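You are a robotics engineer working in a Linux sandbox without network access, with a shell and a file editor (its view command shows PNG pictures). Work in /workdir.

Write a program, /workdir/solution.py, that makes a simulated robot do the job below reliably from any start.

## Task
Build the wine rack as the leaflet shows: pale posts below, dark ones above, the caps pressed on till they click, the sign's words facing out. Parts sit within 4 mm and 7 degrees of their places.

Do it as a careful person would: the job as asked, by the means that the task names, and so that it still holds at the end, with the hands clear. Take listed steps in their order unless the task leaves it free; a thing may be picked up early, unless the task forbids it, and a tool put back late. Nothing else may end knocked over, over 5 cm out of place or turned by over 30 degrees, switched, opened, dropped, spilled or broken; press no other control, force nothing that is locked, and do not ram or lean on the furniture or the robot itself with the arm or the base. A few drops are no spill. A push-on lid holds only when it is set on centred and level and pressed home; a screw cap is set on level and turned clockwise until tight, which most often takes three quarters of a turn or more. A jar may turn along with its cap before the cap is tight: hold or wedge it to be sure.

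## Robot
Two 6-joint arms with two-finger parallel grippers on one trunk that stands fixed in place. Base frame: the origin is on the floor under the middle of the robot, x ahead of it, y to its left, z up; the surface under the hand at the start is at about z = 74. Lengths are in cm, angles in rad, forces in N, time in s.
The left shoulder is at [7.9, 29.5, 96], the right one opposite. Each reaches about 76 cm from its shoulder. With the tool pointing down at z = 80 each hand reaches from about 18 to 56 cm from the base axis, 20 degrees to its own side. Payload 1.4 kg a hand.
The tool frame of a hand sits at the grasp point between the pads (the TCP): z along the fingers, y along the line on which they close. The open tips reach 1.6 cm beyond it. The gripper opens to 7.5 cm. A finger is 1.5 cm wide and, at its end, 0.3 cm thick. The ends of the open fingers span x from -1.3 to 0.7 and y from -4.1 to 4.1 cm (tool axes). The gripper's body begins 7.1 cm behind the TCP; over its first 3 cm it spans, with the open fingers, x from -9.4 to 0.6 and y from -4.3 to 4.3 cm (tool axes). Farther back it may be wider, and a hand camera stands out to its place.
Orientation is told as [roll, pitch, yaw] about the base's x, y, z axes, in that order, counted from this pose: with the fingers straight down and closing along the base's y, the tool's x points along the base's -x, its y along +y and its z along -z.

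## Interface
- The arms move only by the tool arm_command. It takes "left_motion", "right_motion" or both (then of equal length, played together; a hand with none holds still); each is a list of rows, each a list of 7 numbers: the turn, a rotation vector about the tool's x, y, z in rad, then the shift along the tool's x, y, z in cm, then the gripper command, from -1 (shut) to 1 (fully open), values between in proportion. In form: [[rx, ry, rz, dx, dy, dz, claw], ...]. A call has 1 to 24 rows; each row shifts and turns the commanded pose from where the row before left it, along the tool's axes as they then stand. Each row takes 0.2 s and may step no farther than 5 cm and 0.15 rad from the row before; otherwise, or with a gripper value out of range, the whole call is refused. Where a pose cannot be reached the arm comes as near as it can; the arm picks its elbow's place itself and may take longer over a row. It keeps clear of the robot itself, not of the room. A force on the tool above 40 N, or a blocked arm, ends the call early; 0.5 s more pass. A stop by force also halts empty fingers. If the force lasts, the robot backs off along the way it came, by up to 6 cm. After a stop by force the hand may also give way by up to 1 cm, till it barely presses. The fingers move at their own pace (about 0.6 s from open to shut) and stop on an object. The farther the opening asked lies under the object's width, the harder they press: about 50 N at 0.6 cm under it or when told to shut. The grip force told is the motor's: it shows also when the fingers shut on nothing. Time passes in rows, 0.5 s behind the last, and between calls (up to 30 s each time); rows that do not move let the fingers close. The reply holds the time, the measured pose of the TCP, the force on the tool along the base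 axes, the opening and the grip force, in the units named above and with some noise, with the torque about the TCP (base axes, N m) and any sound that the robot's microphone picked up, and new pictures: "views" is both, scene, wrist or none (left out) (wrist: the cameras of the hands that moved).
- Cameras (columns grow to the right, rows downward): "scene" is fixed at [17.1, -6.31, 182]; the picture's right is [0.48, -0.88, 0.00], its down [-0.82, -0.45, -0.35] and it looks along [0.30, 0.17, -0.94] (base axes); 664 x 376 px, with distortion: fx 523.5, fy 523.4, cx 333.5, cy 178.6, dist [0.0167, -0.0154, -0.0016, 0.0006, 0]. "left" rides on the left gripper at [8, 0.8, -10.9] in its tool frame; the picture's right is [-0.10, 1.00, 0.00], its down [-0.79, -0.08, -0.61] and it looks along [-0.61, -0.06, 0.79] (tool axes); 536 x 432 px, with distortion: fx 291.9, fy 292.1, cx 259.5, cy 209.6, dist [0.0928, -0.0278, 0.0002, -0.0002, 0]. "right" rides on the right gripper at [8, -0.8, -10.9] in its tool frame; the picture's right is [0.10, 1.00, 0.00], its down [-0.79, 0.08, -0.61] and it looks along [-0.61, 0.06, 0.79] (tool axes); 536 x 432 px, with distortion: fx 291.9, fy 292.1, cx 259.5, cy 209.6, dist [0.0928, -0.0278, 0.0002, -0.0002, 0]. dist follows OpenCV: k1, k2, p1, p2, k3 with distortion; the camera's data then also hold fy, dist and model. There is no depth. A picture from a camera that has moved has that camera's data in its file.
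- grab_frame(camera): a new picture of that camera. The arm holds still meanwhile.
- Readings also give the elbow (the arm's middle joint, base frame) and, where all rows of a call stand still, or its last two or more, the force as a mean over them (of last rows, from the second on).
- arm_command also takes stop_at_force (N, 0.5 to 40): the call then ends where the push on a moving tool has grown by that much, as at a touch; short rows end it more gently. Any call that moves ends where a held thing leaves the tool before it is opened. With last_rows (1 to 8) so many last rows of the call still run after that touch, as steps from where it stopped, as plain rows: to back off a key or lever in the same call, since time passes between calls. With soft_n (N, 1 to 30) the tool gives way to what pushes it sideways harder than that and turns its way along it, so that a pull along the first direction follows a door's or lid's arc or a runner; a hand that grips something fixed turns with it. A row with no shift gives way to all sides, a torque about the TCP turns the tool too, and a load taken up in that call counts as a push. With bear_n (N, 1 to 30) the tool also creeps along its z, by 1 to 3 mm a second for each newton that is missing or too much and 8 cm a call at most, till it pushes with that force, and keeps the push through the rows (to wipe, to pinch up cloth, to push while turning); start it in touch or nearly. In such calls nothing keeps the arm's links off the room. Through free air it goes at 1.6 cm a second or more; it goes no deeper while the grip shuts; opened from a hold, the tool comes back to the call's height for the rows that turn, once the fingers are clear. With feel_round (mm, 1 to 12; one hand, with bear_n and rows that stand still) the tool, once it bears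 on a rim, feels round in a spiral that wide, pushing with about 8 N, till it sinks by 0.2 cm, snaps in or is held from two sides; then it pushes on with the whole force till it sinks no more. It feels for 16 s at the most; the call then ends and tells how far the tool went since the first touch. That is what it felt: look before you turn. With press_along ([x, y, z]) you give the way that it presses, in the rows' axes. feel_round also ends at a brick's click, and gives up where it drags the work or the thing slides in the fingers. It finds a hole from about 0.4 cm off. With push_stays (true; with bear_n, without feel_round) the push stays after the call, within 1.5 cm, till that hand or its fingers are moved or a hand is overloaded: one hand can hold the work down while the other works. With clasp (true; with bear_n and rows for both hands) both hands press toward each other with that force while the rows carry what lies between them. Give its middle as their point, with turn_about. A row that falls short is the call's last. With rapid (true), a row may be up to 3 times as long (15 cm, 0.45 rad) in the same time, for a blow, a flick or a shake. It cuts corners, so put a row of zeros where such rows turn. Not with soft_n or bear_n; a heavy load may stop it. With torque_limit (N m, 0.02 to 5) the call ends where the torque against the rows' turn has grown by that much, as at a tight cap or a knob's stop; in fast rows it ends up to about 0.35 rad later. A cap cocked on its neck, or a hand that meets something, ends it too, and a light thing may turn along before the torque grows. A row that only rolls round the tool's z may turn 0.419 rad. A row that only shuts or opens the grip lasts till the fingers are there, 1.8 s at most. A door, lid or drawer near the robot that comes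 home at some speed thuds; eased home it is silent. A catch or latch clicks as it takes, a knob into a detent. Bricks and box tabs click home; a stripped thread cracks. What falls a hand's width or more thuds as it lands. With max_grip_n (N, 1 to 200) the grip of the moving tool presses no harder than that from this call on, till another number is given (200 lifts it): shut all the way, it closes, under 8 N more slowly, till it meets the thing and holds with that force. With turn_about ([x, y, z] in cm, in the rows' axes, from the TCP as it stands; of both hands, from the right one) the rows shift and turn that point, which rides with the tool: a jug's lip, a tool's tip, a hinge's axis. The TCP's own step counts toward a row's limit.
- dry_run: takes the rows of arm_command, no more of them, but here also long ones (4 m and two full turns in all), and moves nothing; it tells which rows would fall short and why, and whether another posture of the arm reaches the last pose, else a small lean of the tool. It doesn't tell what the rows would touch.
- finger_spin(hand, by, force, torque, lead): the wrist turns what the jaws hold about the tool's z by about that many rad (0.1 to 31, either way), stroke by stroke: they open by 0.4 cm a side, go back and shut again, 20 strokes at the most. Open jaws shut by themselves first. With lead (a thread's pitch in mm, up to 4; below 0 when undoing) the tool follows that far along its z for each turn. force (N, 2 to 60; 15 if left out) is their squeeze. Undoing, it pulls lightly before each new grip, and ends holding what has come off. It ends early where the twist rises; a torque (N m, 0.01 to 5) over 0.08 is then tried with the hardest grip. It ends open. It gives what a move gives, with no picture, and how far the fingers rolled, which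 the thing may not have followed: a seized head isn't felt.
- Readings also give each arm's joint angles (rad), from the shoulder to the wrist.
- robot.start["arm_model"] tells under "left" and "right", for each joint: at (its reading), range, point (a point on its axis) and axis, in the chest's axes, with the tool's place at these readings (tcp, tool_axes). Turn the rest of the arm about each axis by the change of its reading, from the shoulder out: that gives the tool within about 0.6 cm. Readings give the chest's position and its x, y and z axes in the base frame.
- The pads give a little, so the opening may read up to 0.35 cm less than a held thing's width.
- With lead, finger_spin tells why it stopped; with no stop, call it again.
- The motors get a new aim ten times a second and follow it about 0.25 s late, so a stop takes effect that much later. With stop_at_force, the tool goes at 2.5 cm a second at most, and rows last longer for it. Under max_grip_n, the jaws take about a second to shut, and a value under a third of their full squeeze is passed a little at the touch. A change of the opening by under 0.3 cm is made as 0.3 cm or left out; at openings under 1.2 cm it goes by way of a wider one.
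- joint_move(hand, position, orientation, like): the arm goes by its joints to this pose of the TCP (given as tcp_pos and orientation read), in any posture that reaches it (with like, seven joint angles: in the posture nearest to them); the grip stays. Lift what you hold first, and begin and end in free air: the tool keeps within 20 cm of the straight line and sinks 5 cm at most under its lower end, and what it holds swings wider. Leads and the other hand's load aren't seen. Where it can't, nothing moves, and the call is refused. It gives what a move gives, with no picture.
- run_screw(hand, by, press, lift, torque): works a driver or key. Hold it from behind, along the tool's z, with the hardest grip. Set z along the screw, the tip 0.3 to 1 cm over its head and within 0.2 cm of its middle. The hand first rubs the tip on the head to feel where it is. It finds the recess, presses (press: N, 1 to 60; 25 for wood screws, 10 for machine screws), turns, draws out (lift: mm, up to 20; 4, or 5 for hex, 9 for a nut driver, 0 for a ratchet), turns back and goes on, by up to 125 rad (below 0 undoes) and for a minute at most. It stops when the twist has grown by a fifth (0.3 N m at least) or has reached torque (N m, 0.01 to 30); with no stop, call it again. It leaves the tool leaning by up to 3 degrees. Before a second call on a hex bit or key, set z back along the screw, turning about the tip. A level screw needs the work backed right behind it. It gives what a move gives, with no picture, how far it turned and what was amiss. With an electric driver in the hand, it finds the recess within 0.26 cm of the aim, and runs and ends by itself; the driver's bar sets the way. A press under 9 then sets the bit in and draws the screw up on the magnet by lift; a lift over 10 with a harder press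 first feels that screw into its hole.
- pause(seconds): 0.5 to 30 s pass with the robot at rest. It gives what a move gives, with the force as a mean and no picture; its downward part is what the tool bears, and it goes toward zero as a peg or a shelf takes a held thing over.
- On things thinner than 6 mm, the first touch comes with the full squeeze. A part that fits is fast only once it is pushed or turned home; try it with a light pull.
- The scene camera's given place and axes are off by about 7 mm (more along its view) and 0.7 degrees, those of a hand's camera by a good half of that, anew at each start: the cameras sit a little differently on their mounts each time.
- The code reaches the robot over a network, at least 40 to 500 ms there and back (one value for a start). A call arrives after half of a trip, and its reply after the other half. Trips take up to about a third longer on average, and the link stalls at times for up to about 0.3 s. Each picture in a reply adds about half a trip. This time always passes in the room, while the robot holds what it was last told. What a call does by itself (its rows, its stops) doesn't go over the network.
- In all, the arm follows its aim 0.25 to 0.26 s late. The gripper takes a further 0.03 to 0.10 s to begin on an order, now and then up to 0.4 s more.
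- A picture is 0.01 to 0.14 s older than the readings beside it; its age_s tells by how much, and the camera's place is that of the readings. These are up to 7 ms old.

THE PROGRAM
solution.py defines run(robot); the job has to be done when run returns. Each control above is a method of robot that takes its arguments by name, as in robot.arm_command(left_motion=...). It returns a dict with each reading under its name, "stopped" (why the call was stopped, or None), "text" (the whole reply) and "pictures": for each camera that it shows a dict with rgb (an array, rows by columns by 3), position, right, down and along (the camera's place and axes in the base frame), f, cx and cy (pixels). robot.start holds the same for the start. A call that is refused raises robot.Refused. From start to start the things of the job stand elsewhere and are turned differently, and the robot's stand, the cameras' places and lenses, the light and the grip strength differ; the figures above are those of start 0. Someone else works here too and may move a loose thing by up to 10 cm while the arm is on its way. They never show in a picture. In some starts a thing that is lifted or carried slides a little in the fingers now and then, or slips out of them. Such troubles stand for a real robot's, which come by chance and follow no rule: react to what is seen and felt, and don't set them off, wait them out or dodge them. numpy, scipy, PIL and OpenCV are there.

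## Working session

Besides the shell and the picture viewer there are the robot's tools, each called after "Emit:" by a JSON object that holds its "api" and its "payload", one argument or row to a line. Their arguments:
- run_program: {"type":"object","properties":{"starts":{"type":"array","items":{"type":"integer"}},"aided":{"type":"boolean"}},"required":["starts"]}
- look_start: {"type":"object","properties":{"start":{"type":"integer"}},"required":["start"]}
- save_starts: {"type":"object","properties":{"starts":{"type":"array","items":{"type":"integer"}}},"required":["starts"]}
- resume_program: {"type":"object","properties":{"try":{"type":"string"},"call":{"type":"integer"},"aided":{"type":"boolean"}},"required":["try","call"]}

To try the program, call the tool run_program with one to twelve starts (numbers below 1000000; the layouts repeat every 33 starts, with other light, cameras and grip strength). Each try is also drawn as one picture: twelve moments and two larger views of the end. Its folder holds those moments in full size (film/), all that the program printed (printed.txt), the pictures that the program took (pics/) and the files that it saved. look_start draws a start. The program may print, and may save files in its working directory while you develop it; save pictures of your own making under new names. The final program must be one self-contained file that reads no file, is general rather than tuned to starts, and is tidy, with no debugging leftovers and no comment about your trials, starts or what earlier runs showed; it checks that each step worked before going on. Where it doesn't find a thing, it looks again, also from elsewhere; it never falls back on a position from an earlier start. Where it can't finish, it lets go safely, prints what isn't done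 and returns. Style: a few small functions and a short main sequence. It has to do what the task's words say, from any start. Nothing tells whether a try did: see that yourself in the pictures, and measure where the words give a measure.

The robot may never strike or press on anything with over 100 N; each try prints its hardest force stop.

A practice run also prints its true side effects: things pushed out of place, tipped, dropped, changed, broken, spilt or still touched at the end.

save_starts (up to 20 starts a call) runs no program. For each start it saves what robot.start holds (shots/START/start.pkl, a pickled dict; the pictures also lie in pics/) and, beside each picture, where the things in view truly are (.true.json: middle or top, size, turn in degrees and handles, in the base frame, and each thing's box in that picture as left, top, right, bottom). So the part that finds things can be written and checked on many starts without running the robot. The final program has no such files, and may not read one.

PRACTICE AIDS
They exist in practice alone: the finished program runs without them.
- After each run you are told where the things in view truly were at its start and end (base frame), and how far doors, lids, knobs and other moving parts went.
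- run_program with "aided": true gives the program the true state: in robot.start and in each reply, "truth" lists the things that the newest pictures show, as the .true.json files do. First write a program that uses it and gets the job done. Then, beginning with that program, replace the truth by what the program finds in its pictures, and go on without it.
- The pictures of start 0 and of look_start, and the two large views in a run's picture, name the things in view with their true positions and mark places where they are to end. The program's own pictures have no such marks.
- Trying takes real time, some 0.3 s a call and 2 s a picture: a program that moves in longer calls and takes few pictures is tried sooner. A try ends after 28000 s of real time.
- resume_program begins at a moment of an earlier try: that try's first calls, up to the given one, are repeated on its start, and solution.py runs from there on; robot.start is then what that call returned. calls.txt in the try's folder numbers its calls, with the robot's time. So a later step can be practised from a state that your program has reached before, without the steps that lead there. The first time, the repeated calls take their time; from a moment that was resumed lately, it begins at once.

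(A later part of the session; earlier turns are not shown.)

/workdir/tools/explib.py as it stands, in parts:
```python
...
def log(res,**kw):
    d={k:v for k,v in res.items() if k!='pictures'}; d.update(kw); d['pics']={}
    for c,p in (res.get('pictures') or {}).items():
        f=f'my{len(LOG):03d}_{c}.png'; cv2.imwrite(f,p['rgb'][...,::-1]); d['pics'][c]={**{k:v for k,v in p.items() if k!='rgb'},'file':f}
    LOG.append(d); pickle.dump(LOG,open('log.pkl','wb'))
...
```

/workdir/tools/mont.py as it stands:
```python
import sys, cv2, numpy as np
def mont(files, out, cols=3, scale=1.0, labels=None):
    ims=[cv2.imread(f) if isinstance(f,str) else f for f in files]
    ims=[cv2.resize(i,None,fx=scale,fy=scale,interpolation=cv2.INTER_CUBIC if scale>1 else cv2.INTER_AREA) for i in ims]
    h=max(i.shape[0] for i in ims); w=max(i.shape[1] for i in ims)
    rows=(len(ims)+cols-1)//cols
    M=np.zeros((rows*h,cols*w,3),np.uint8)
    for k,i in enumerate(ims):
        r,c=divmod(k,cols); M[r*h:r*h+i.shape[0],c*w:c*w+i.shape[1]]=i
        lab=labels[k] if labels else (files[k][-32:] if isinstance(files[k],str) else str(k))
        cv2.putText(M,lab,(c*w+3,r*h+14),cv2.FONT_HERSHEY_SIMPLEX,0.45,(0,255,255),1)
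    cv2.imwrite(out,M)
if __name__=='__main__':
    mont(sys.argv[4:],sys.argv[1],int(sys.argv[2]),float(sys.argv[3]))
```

View /workdir/view/a.png

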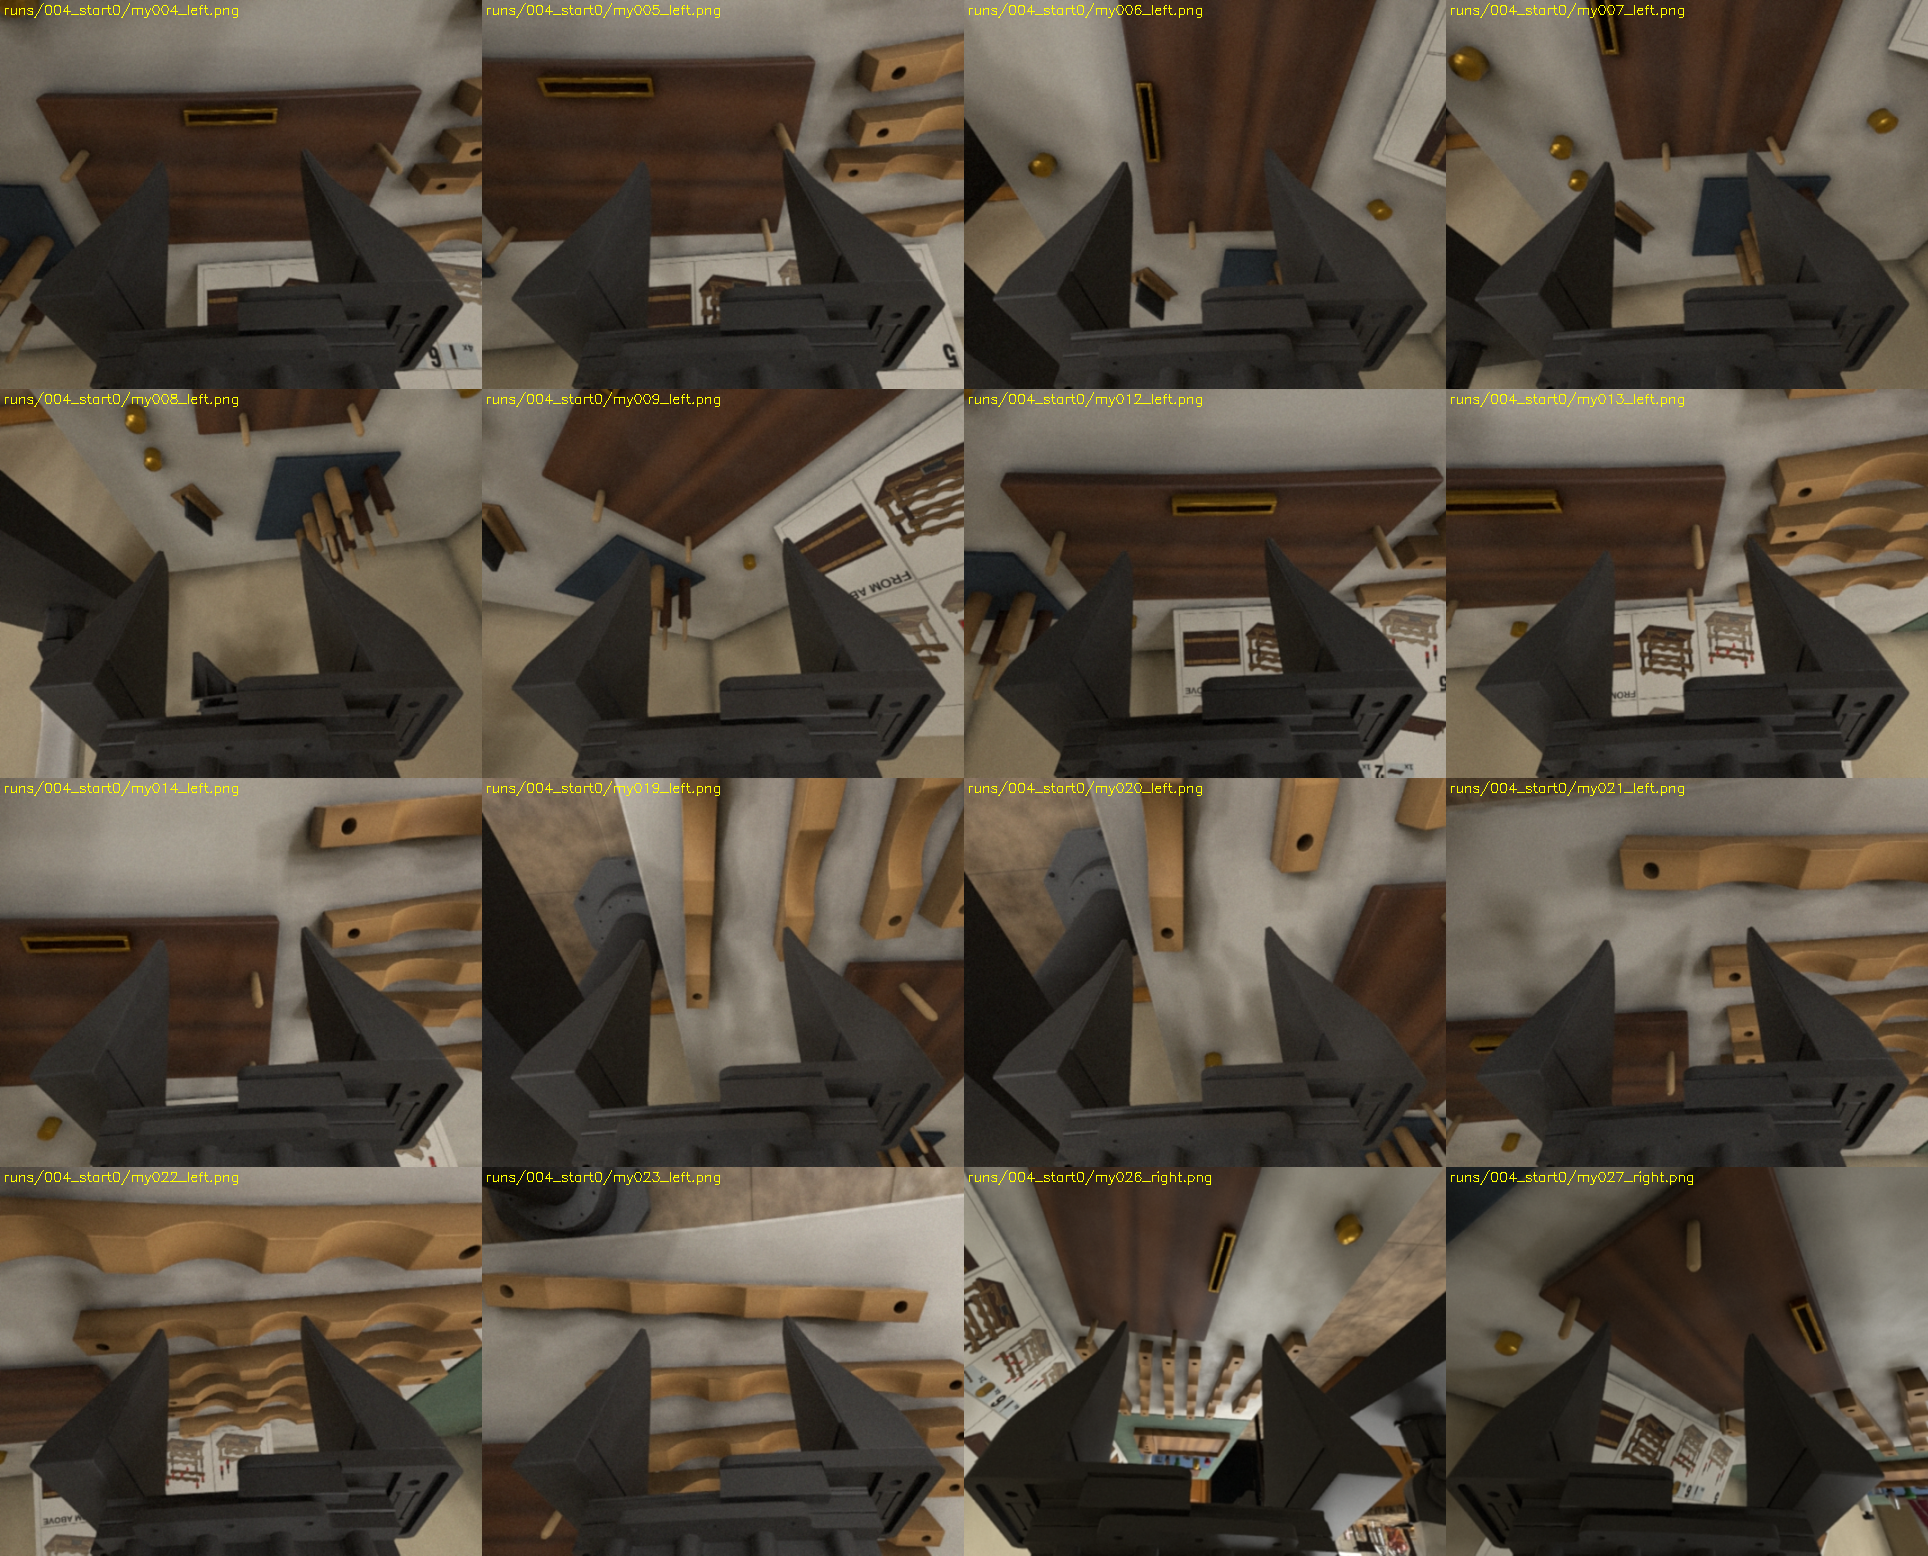

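View /workdir/view/b.png

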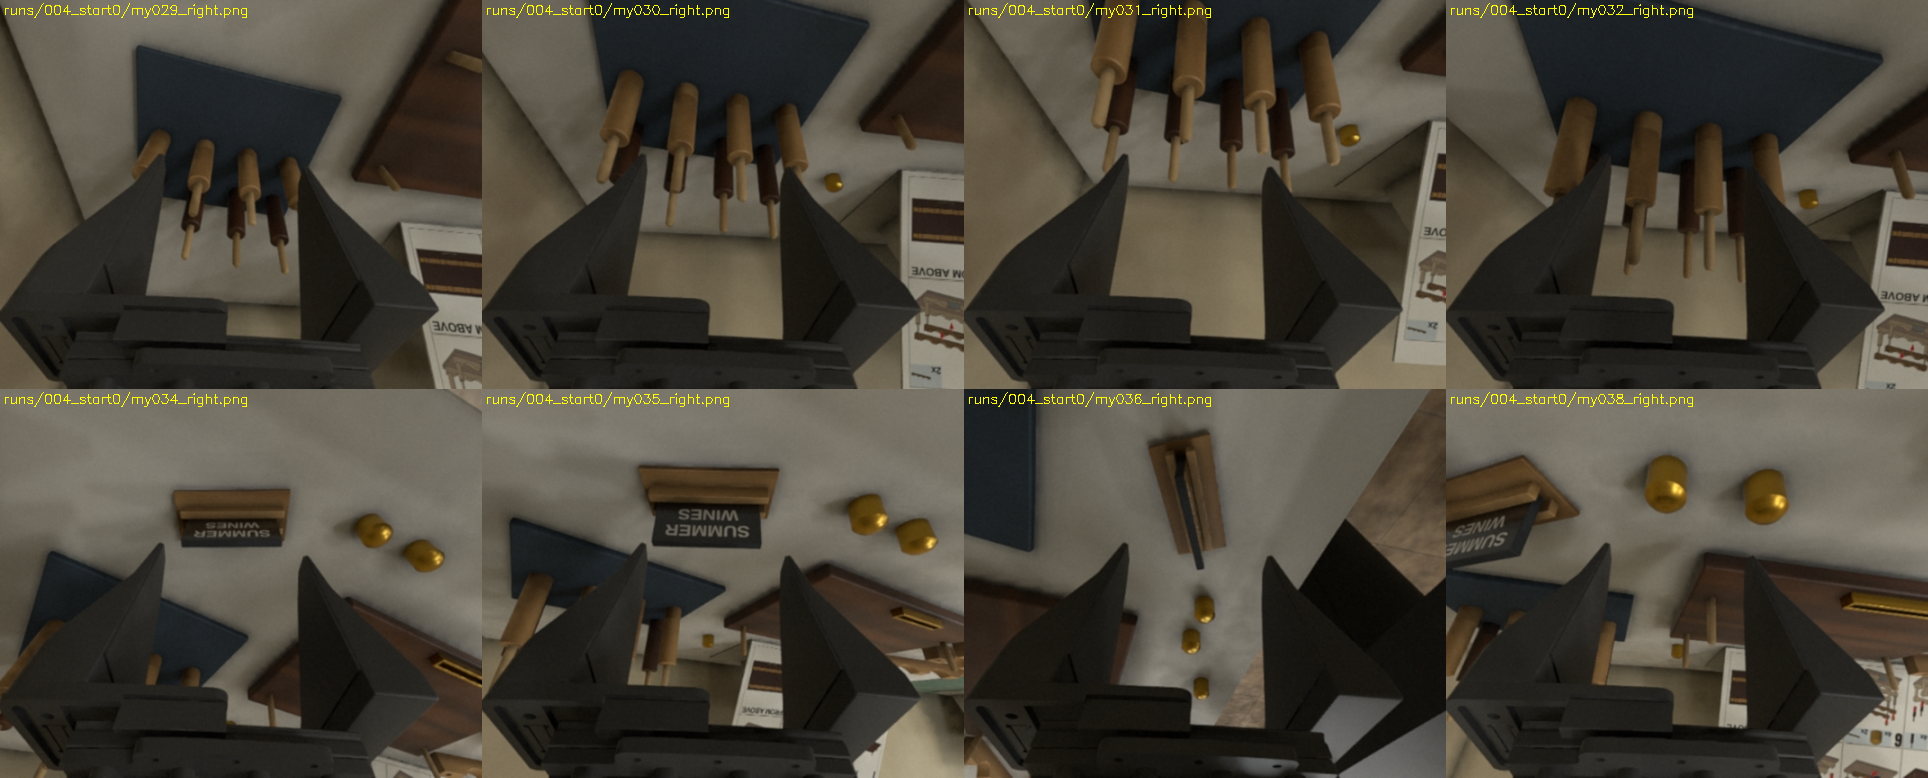

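```bash
cd /workdir; cat > tools/viz.py <<'E'
import numpy as np, cv2, pickle, sys
from scipy.spatial.transform import Rotation as Rot
sys.path.insert(0,'/workdir/tools')
from mont import mont
def load(run):
    L=pickle.load(open(f'/workdir/runs/{run}/log.pkl','rb'))
    for d in L:
        for c,p in d['pics'].items(): p['rgb']=cv2.imread(f'/workdir/runs/{run}/'+p['file'])[...,::-1].copy()
    return L
def camT(p):
    R=np.stack([p['right'],p['down'],p['along']],1); u,_,v=np.linalg.svd(R); T=np.eye(4); T[:3,:3]=u@v; T[:3,3]=p['position']; return T
def proj(p,T,X):
    c=(np.atleast_2d(X)-T[:3,3])@T[:3,:3]; z=np.maximum(c[:,2],1e-3)
    x,y=c[:,0]/z,c[:,1]/z; r2=np.minimum(x*x+y*y,2.); k1,k2,p1,p2,k3=p['dist']; d=1+k1*r2+k2*r2*r2
    return np.c_[p['f']*(x*d+2*p1*x*y+p2*(r2+2*x*x))+p['cx'],p['fy']*(y*d+p1*(r2+2*y*y)+2*p2*x*y)+p['cy']]
E
python3 - <<'E'
import sys; sys.path.insert(0,'/workdir/tools')
from viz import *
L=load('004_start0'); tr=L[0]['truth']
ims=[]
for i in [4,6,7,12,19,23,26,27,29,31,35,38]:
    p=list(L[i]['pics'].values())[0]; im=p['rgb'][...,::-1].copy(); T=camT(p)
    for t in tr:
        s=np.array(t['size'])/2; R=Rot.from_euler('z',t['yaw'],degrees=True).as_matrix(); c=np.array(t['centre'])
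        if 'post' in t['name']: P=np.c_[np.zeros(30),np.zeros(30),np.linspace(-s[2],s[2],30)]
        else:
            u=np.linspace(-1,1,60); o=np.ones(60); z=-1.4 if 'base' in t['name'] else s[2]
            P=np.vstack([np.c_[u*s[0],o*s[1],o*z],np.c_[u*s[0],-o*s[1],o*z],np.c_[o*s[0],u*s[1],o*z],np.c_[-o*s[0],u*s[1],o*z]])
        for q in proj(p,T,P@R.T+c):
            if abs(q).max()<2000: cv2.circle(im,(int(q[0]),int(q[1])),1,(0,255,0),-1)
    ims.append(im)
mont(ims,'/workdir/view/a.png',4,.9)
E
```

```text
(no output)
```

View /workdir/view/a.png

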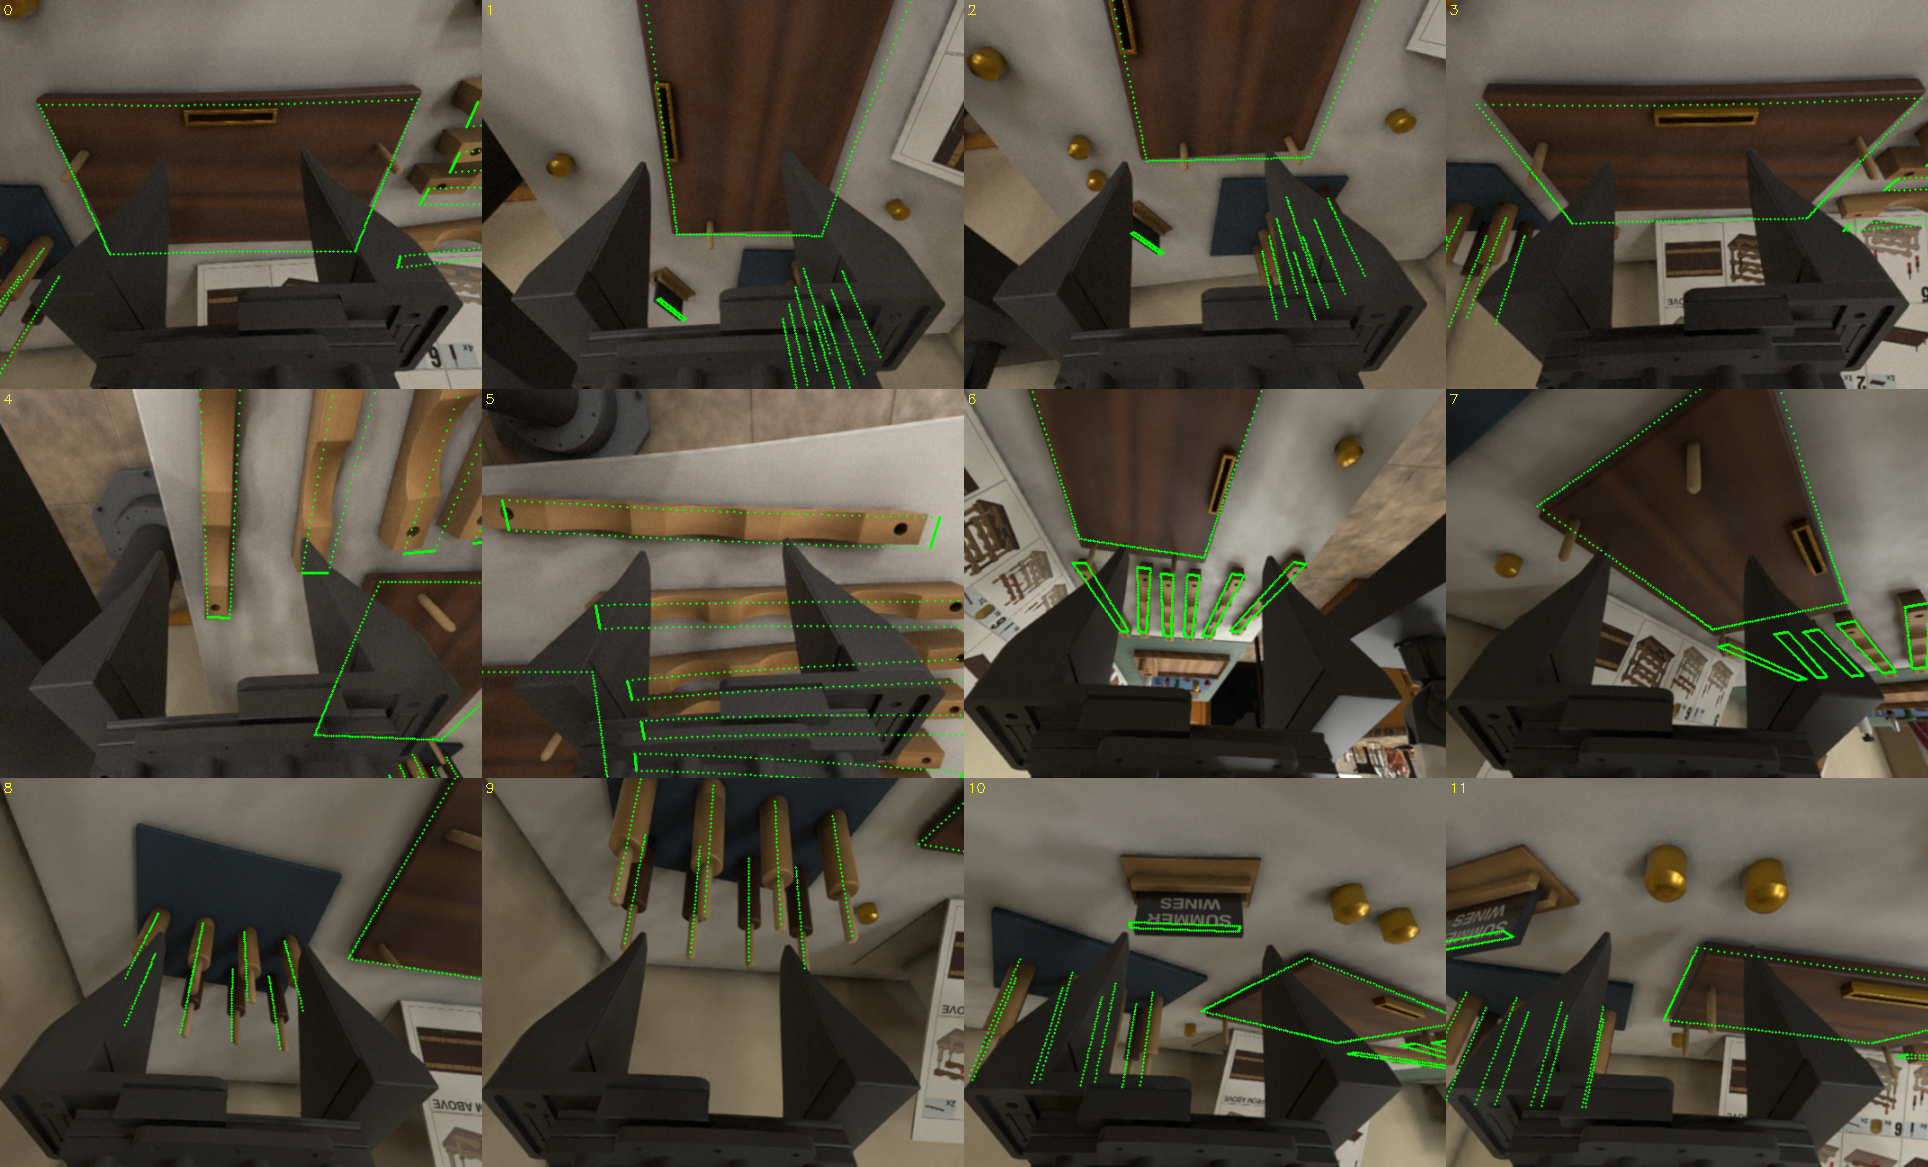

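```bash
cd /workdir; python3 - <<'E'
import sys,json; sys.path.insert(0,'/workdir/tools')
from viz import *
ims=[]
rows=[]
for s in range(33):
    d=pickle.load(open(f'shots/{s}/start.pkl','rb'))
    for c in ['left','right']:
        p=d['pictures'][c]; im=p['rgb'].astype(float)
        g=np.median(im[385:425,170:330].reshape(-1,3),0); g=im[385:425,170:330].reshape(-1,3).mean(0)
        top=im[:170].reshape(-1,3); sat=(top.max(1)-top.min(1))/top.max(1).clip(1)
        m=(sat<.25)&(top[:,1]>np.percentile(top[:,1],50)); t=top[m].mean(0) if m.sum()>100 else np.ones(3)
        f=lambda v:np.array([np.log(v[0]/v[1]),np.log(v[2]/v[1]),v[1]])
        rows.append(np.r_[f(g),f(t)])
        if s in (1,2,3,4,9,13,14,16,22,23,26,29): ims.append(p['rgb'][...,::-1].copy())
rows=np.array(rows); np.set_printoptions(precision=3,suppress=True,linewidth=150)
print(rows.mean(0),rows.std(0),rows.min(0),rows.max(0),sep='\n'); print((rows[:,:2]-rows[:,3:5]).mean(0),(rows[:,:2]-rows[:,3:5]).std(0), np.log(rows[:,5]/rows[:,2]).std())
mont(ims,'view/a.png',6,.6)
E
```

```text
[  0.087  -0.115  32.504   0.074  -0.117 107.024]
[ 0.06   0.063  6.206  0.024  0.032 24.293]
[-0.017 -0.466 18.456  0.    -0.174  1.   ]
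[  0.463  -0.011  50.452   0.126   0.    145.559]
[0.012 0.002] [0.065 0.072] 0.7432643212259769
```

View /workdir/view/a.png

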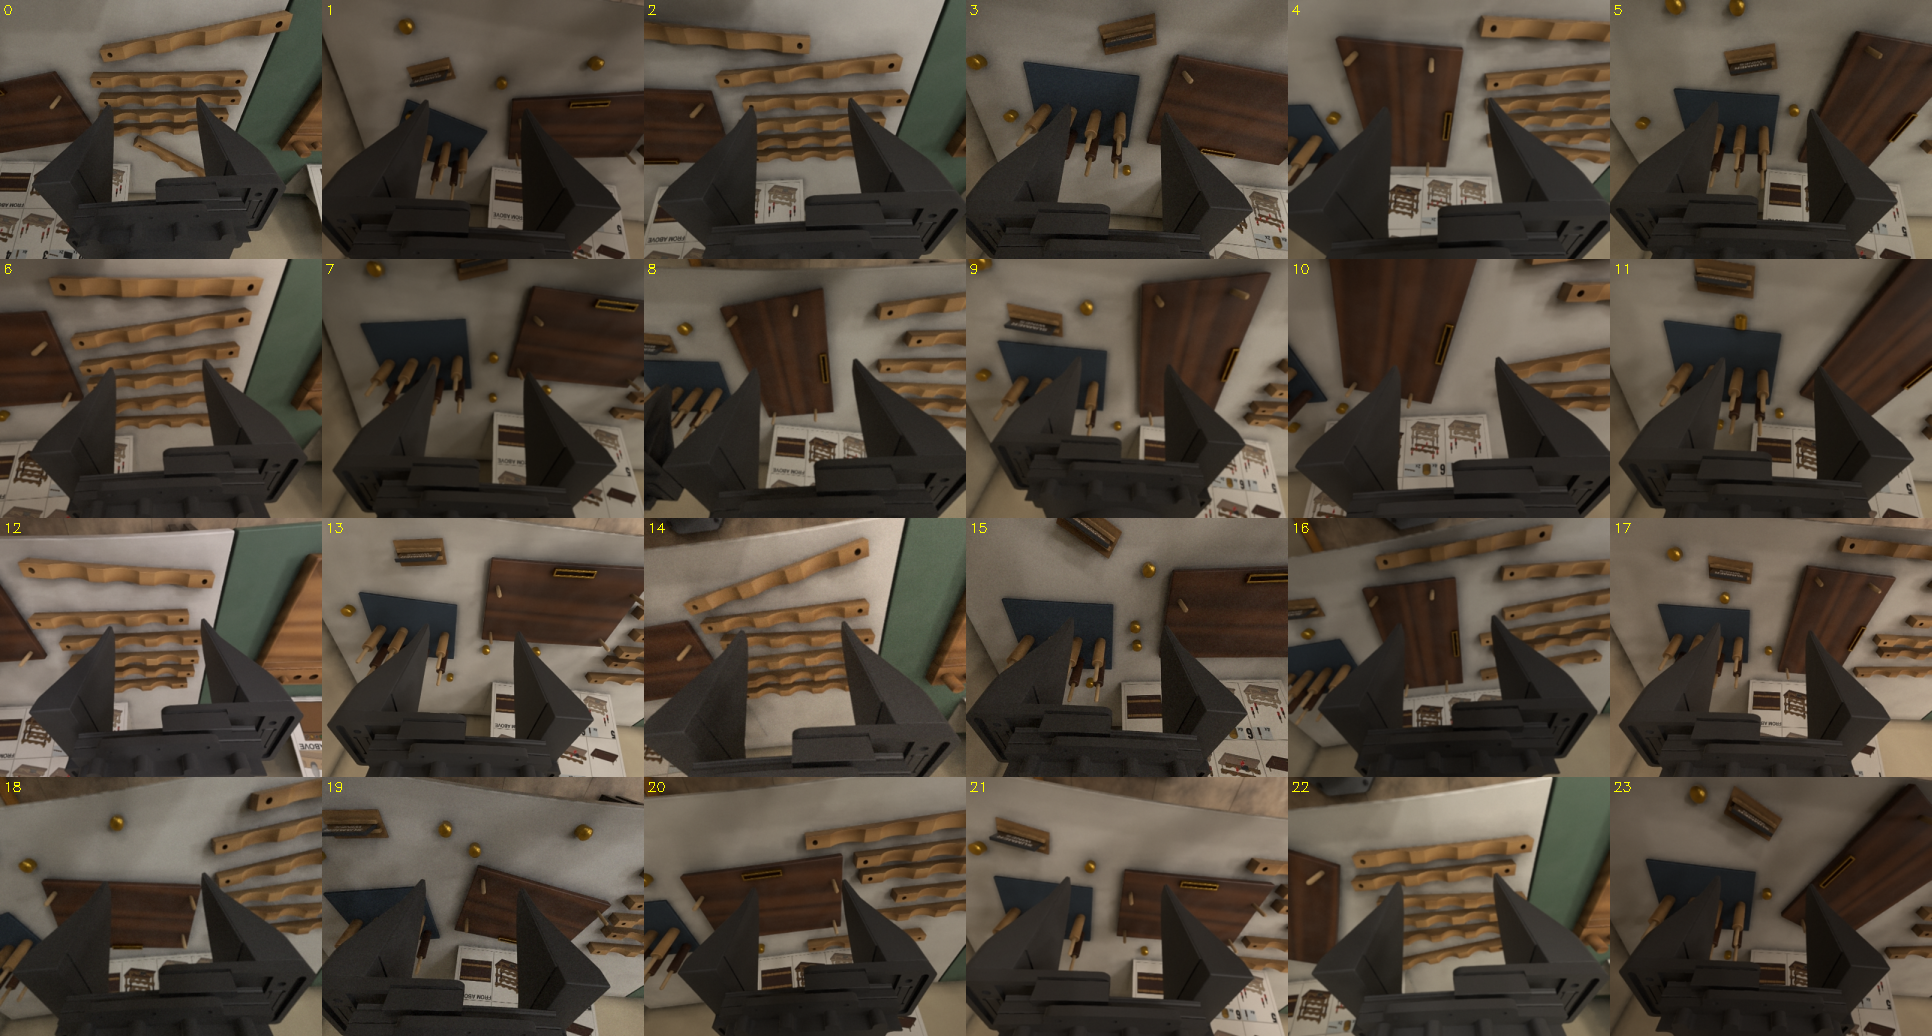

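```bash
cd /workdir; python3 - <<'E'
import sys; sys.path.insert(0,'/workdir/tools')
from viz import *
L=load('004_start0')
def crop(i,x0,y0,w=120,h=90):
    p=list(L[i]['pics'].values())[0]; return cv2.resize(np.clip(p['rgb'][y0:y0+h,x0:x0+w,::-1]*1.5,0,255).astype(np.uint8),None,fx=4,fy=4,interpolation=cv2.INTER_CUBIC)
mont([crop(21,180,50),crop(20,170,110),crop(27,220,40),crop(13,220,130),crop(5,50,60,140,90),crop(38,200,60),crop(38,300,70),crop(31,200,70),crop(35,170,80,160,110),crop(36,190,40,120,160),crop(22,140,50,200,90),crop(32,170,170,140,130)],'view/a.png',3,.8)
E
```

```text
(no output)
```

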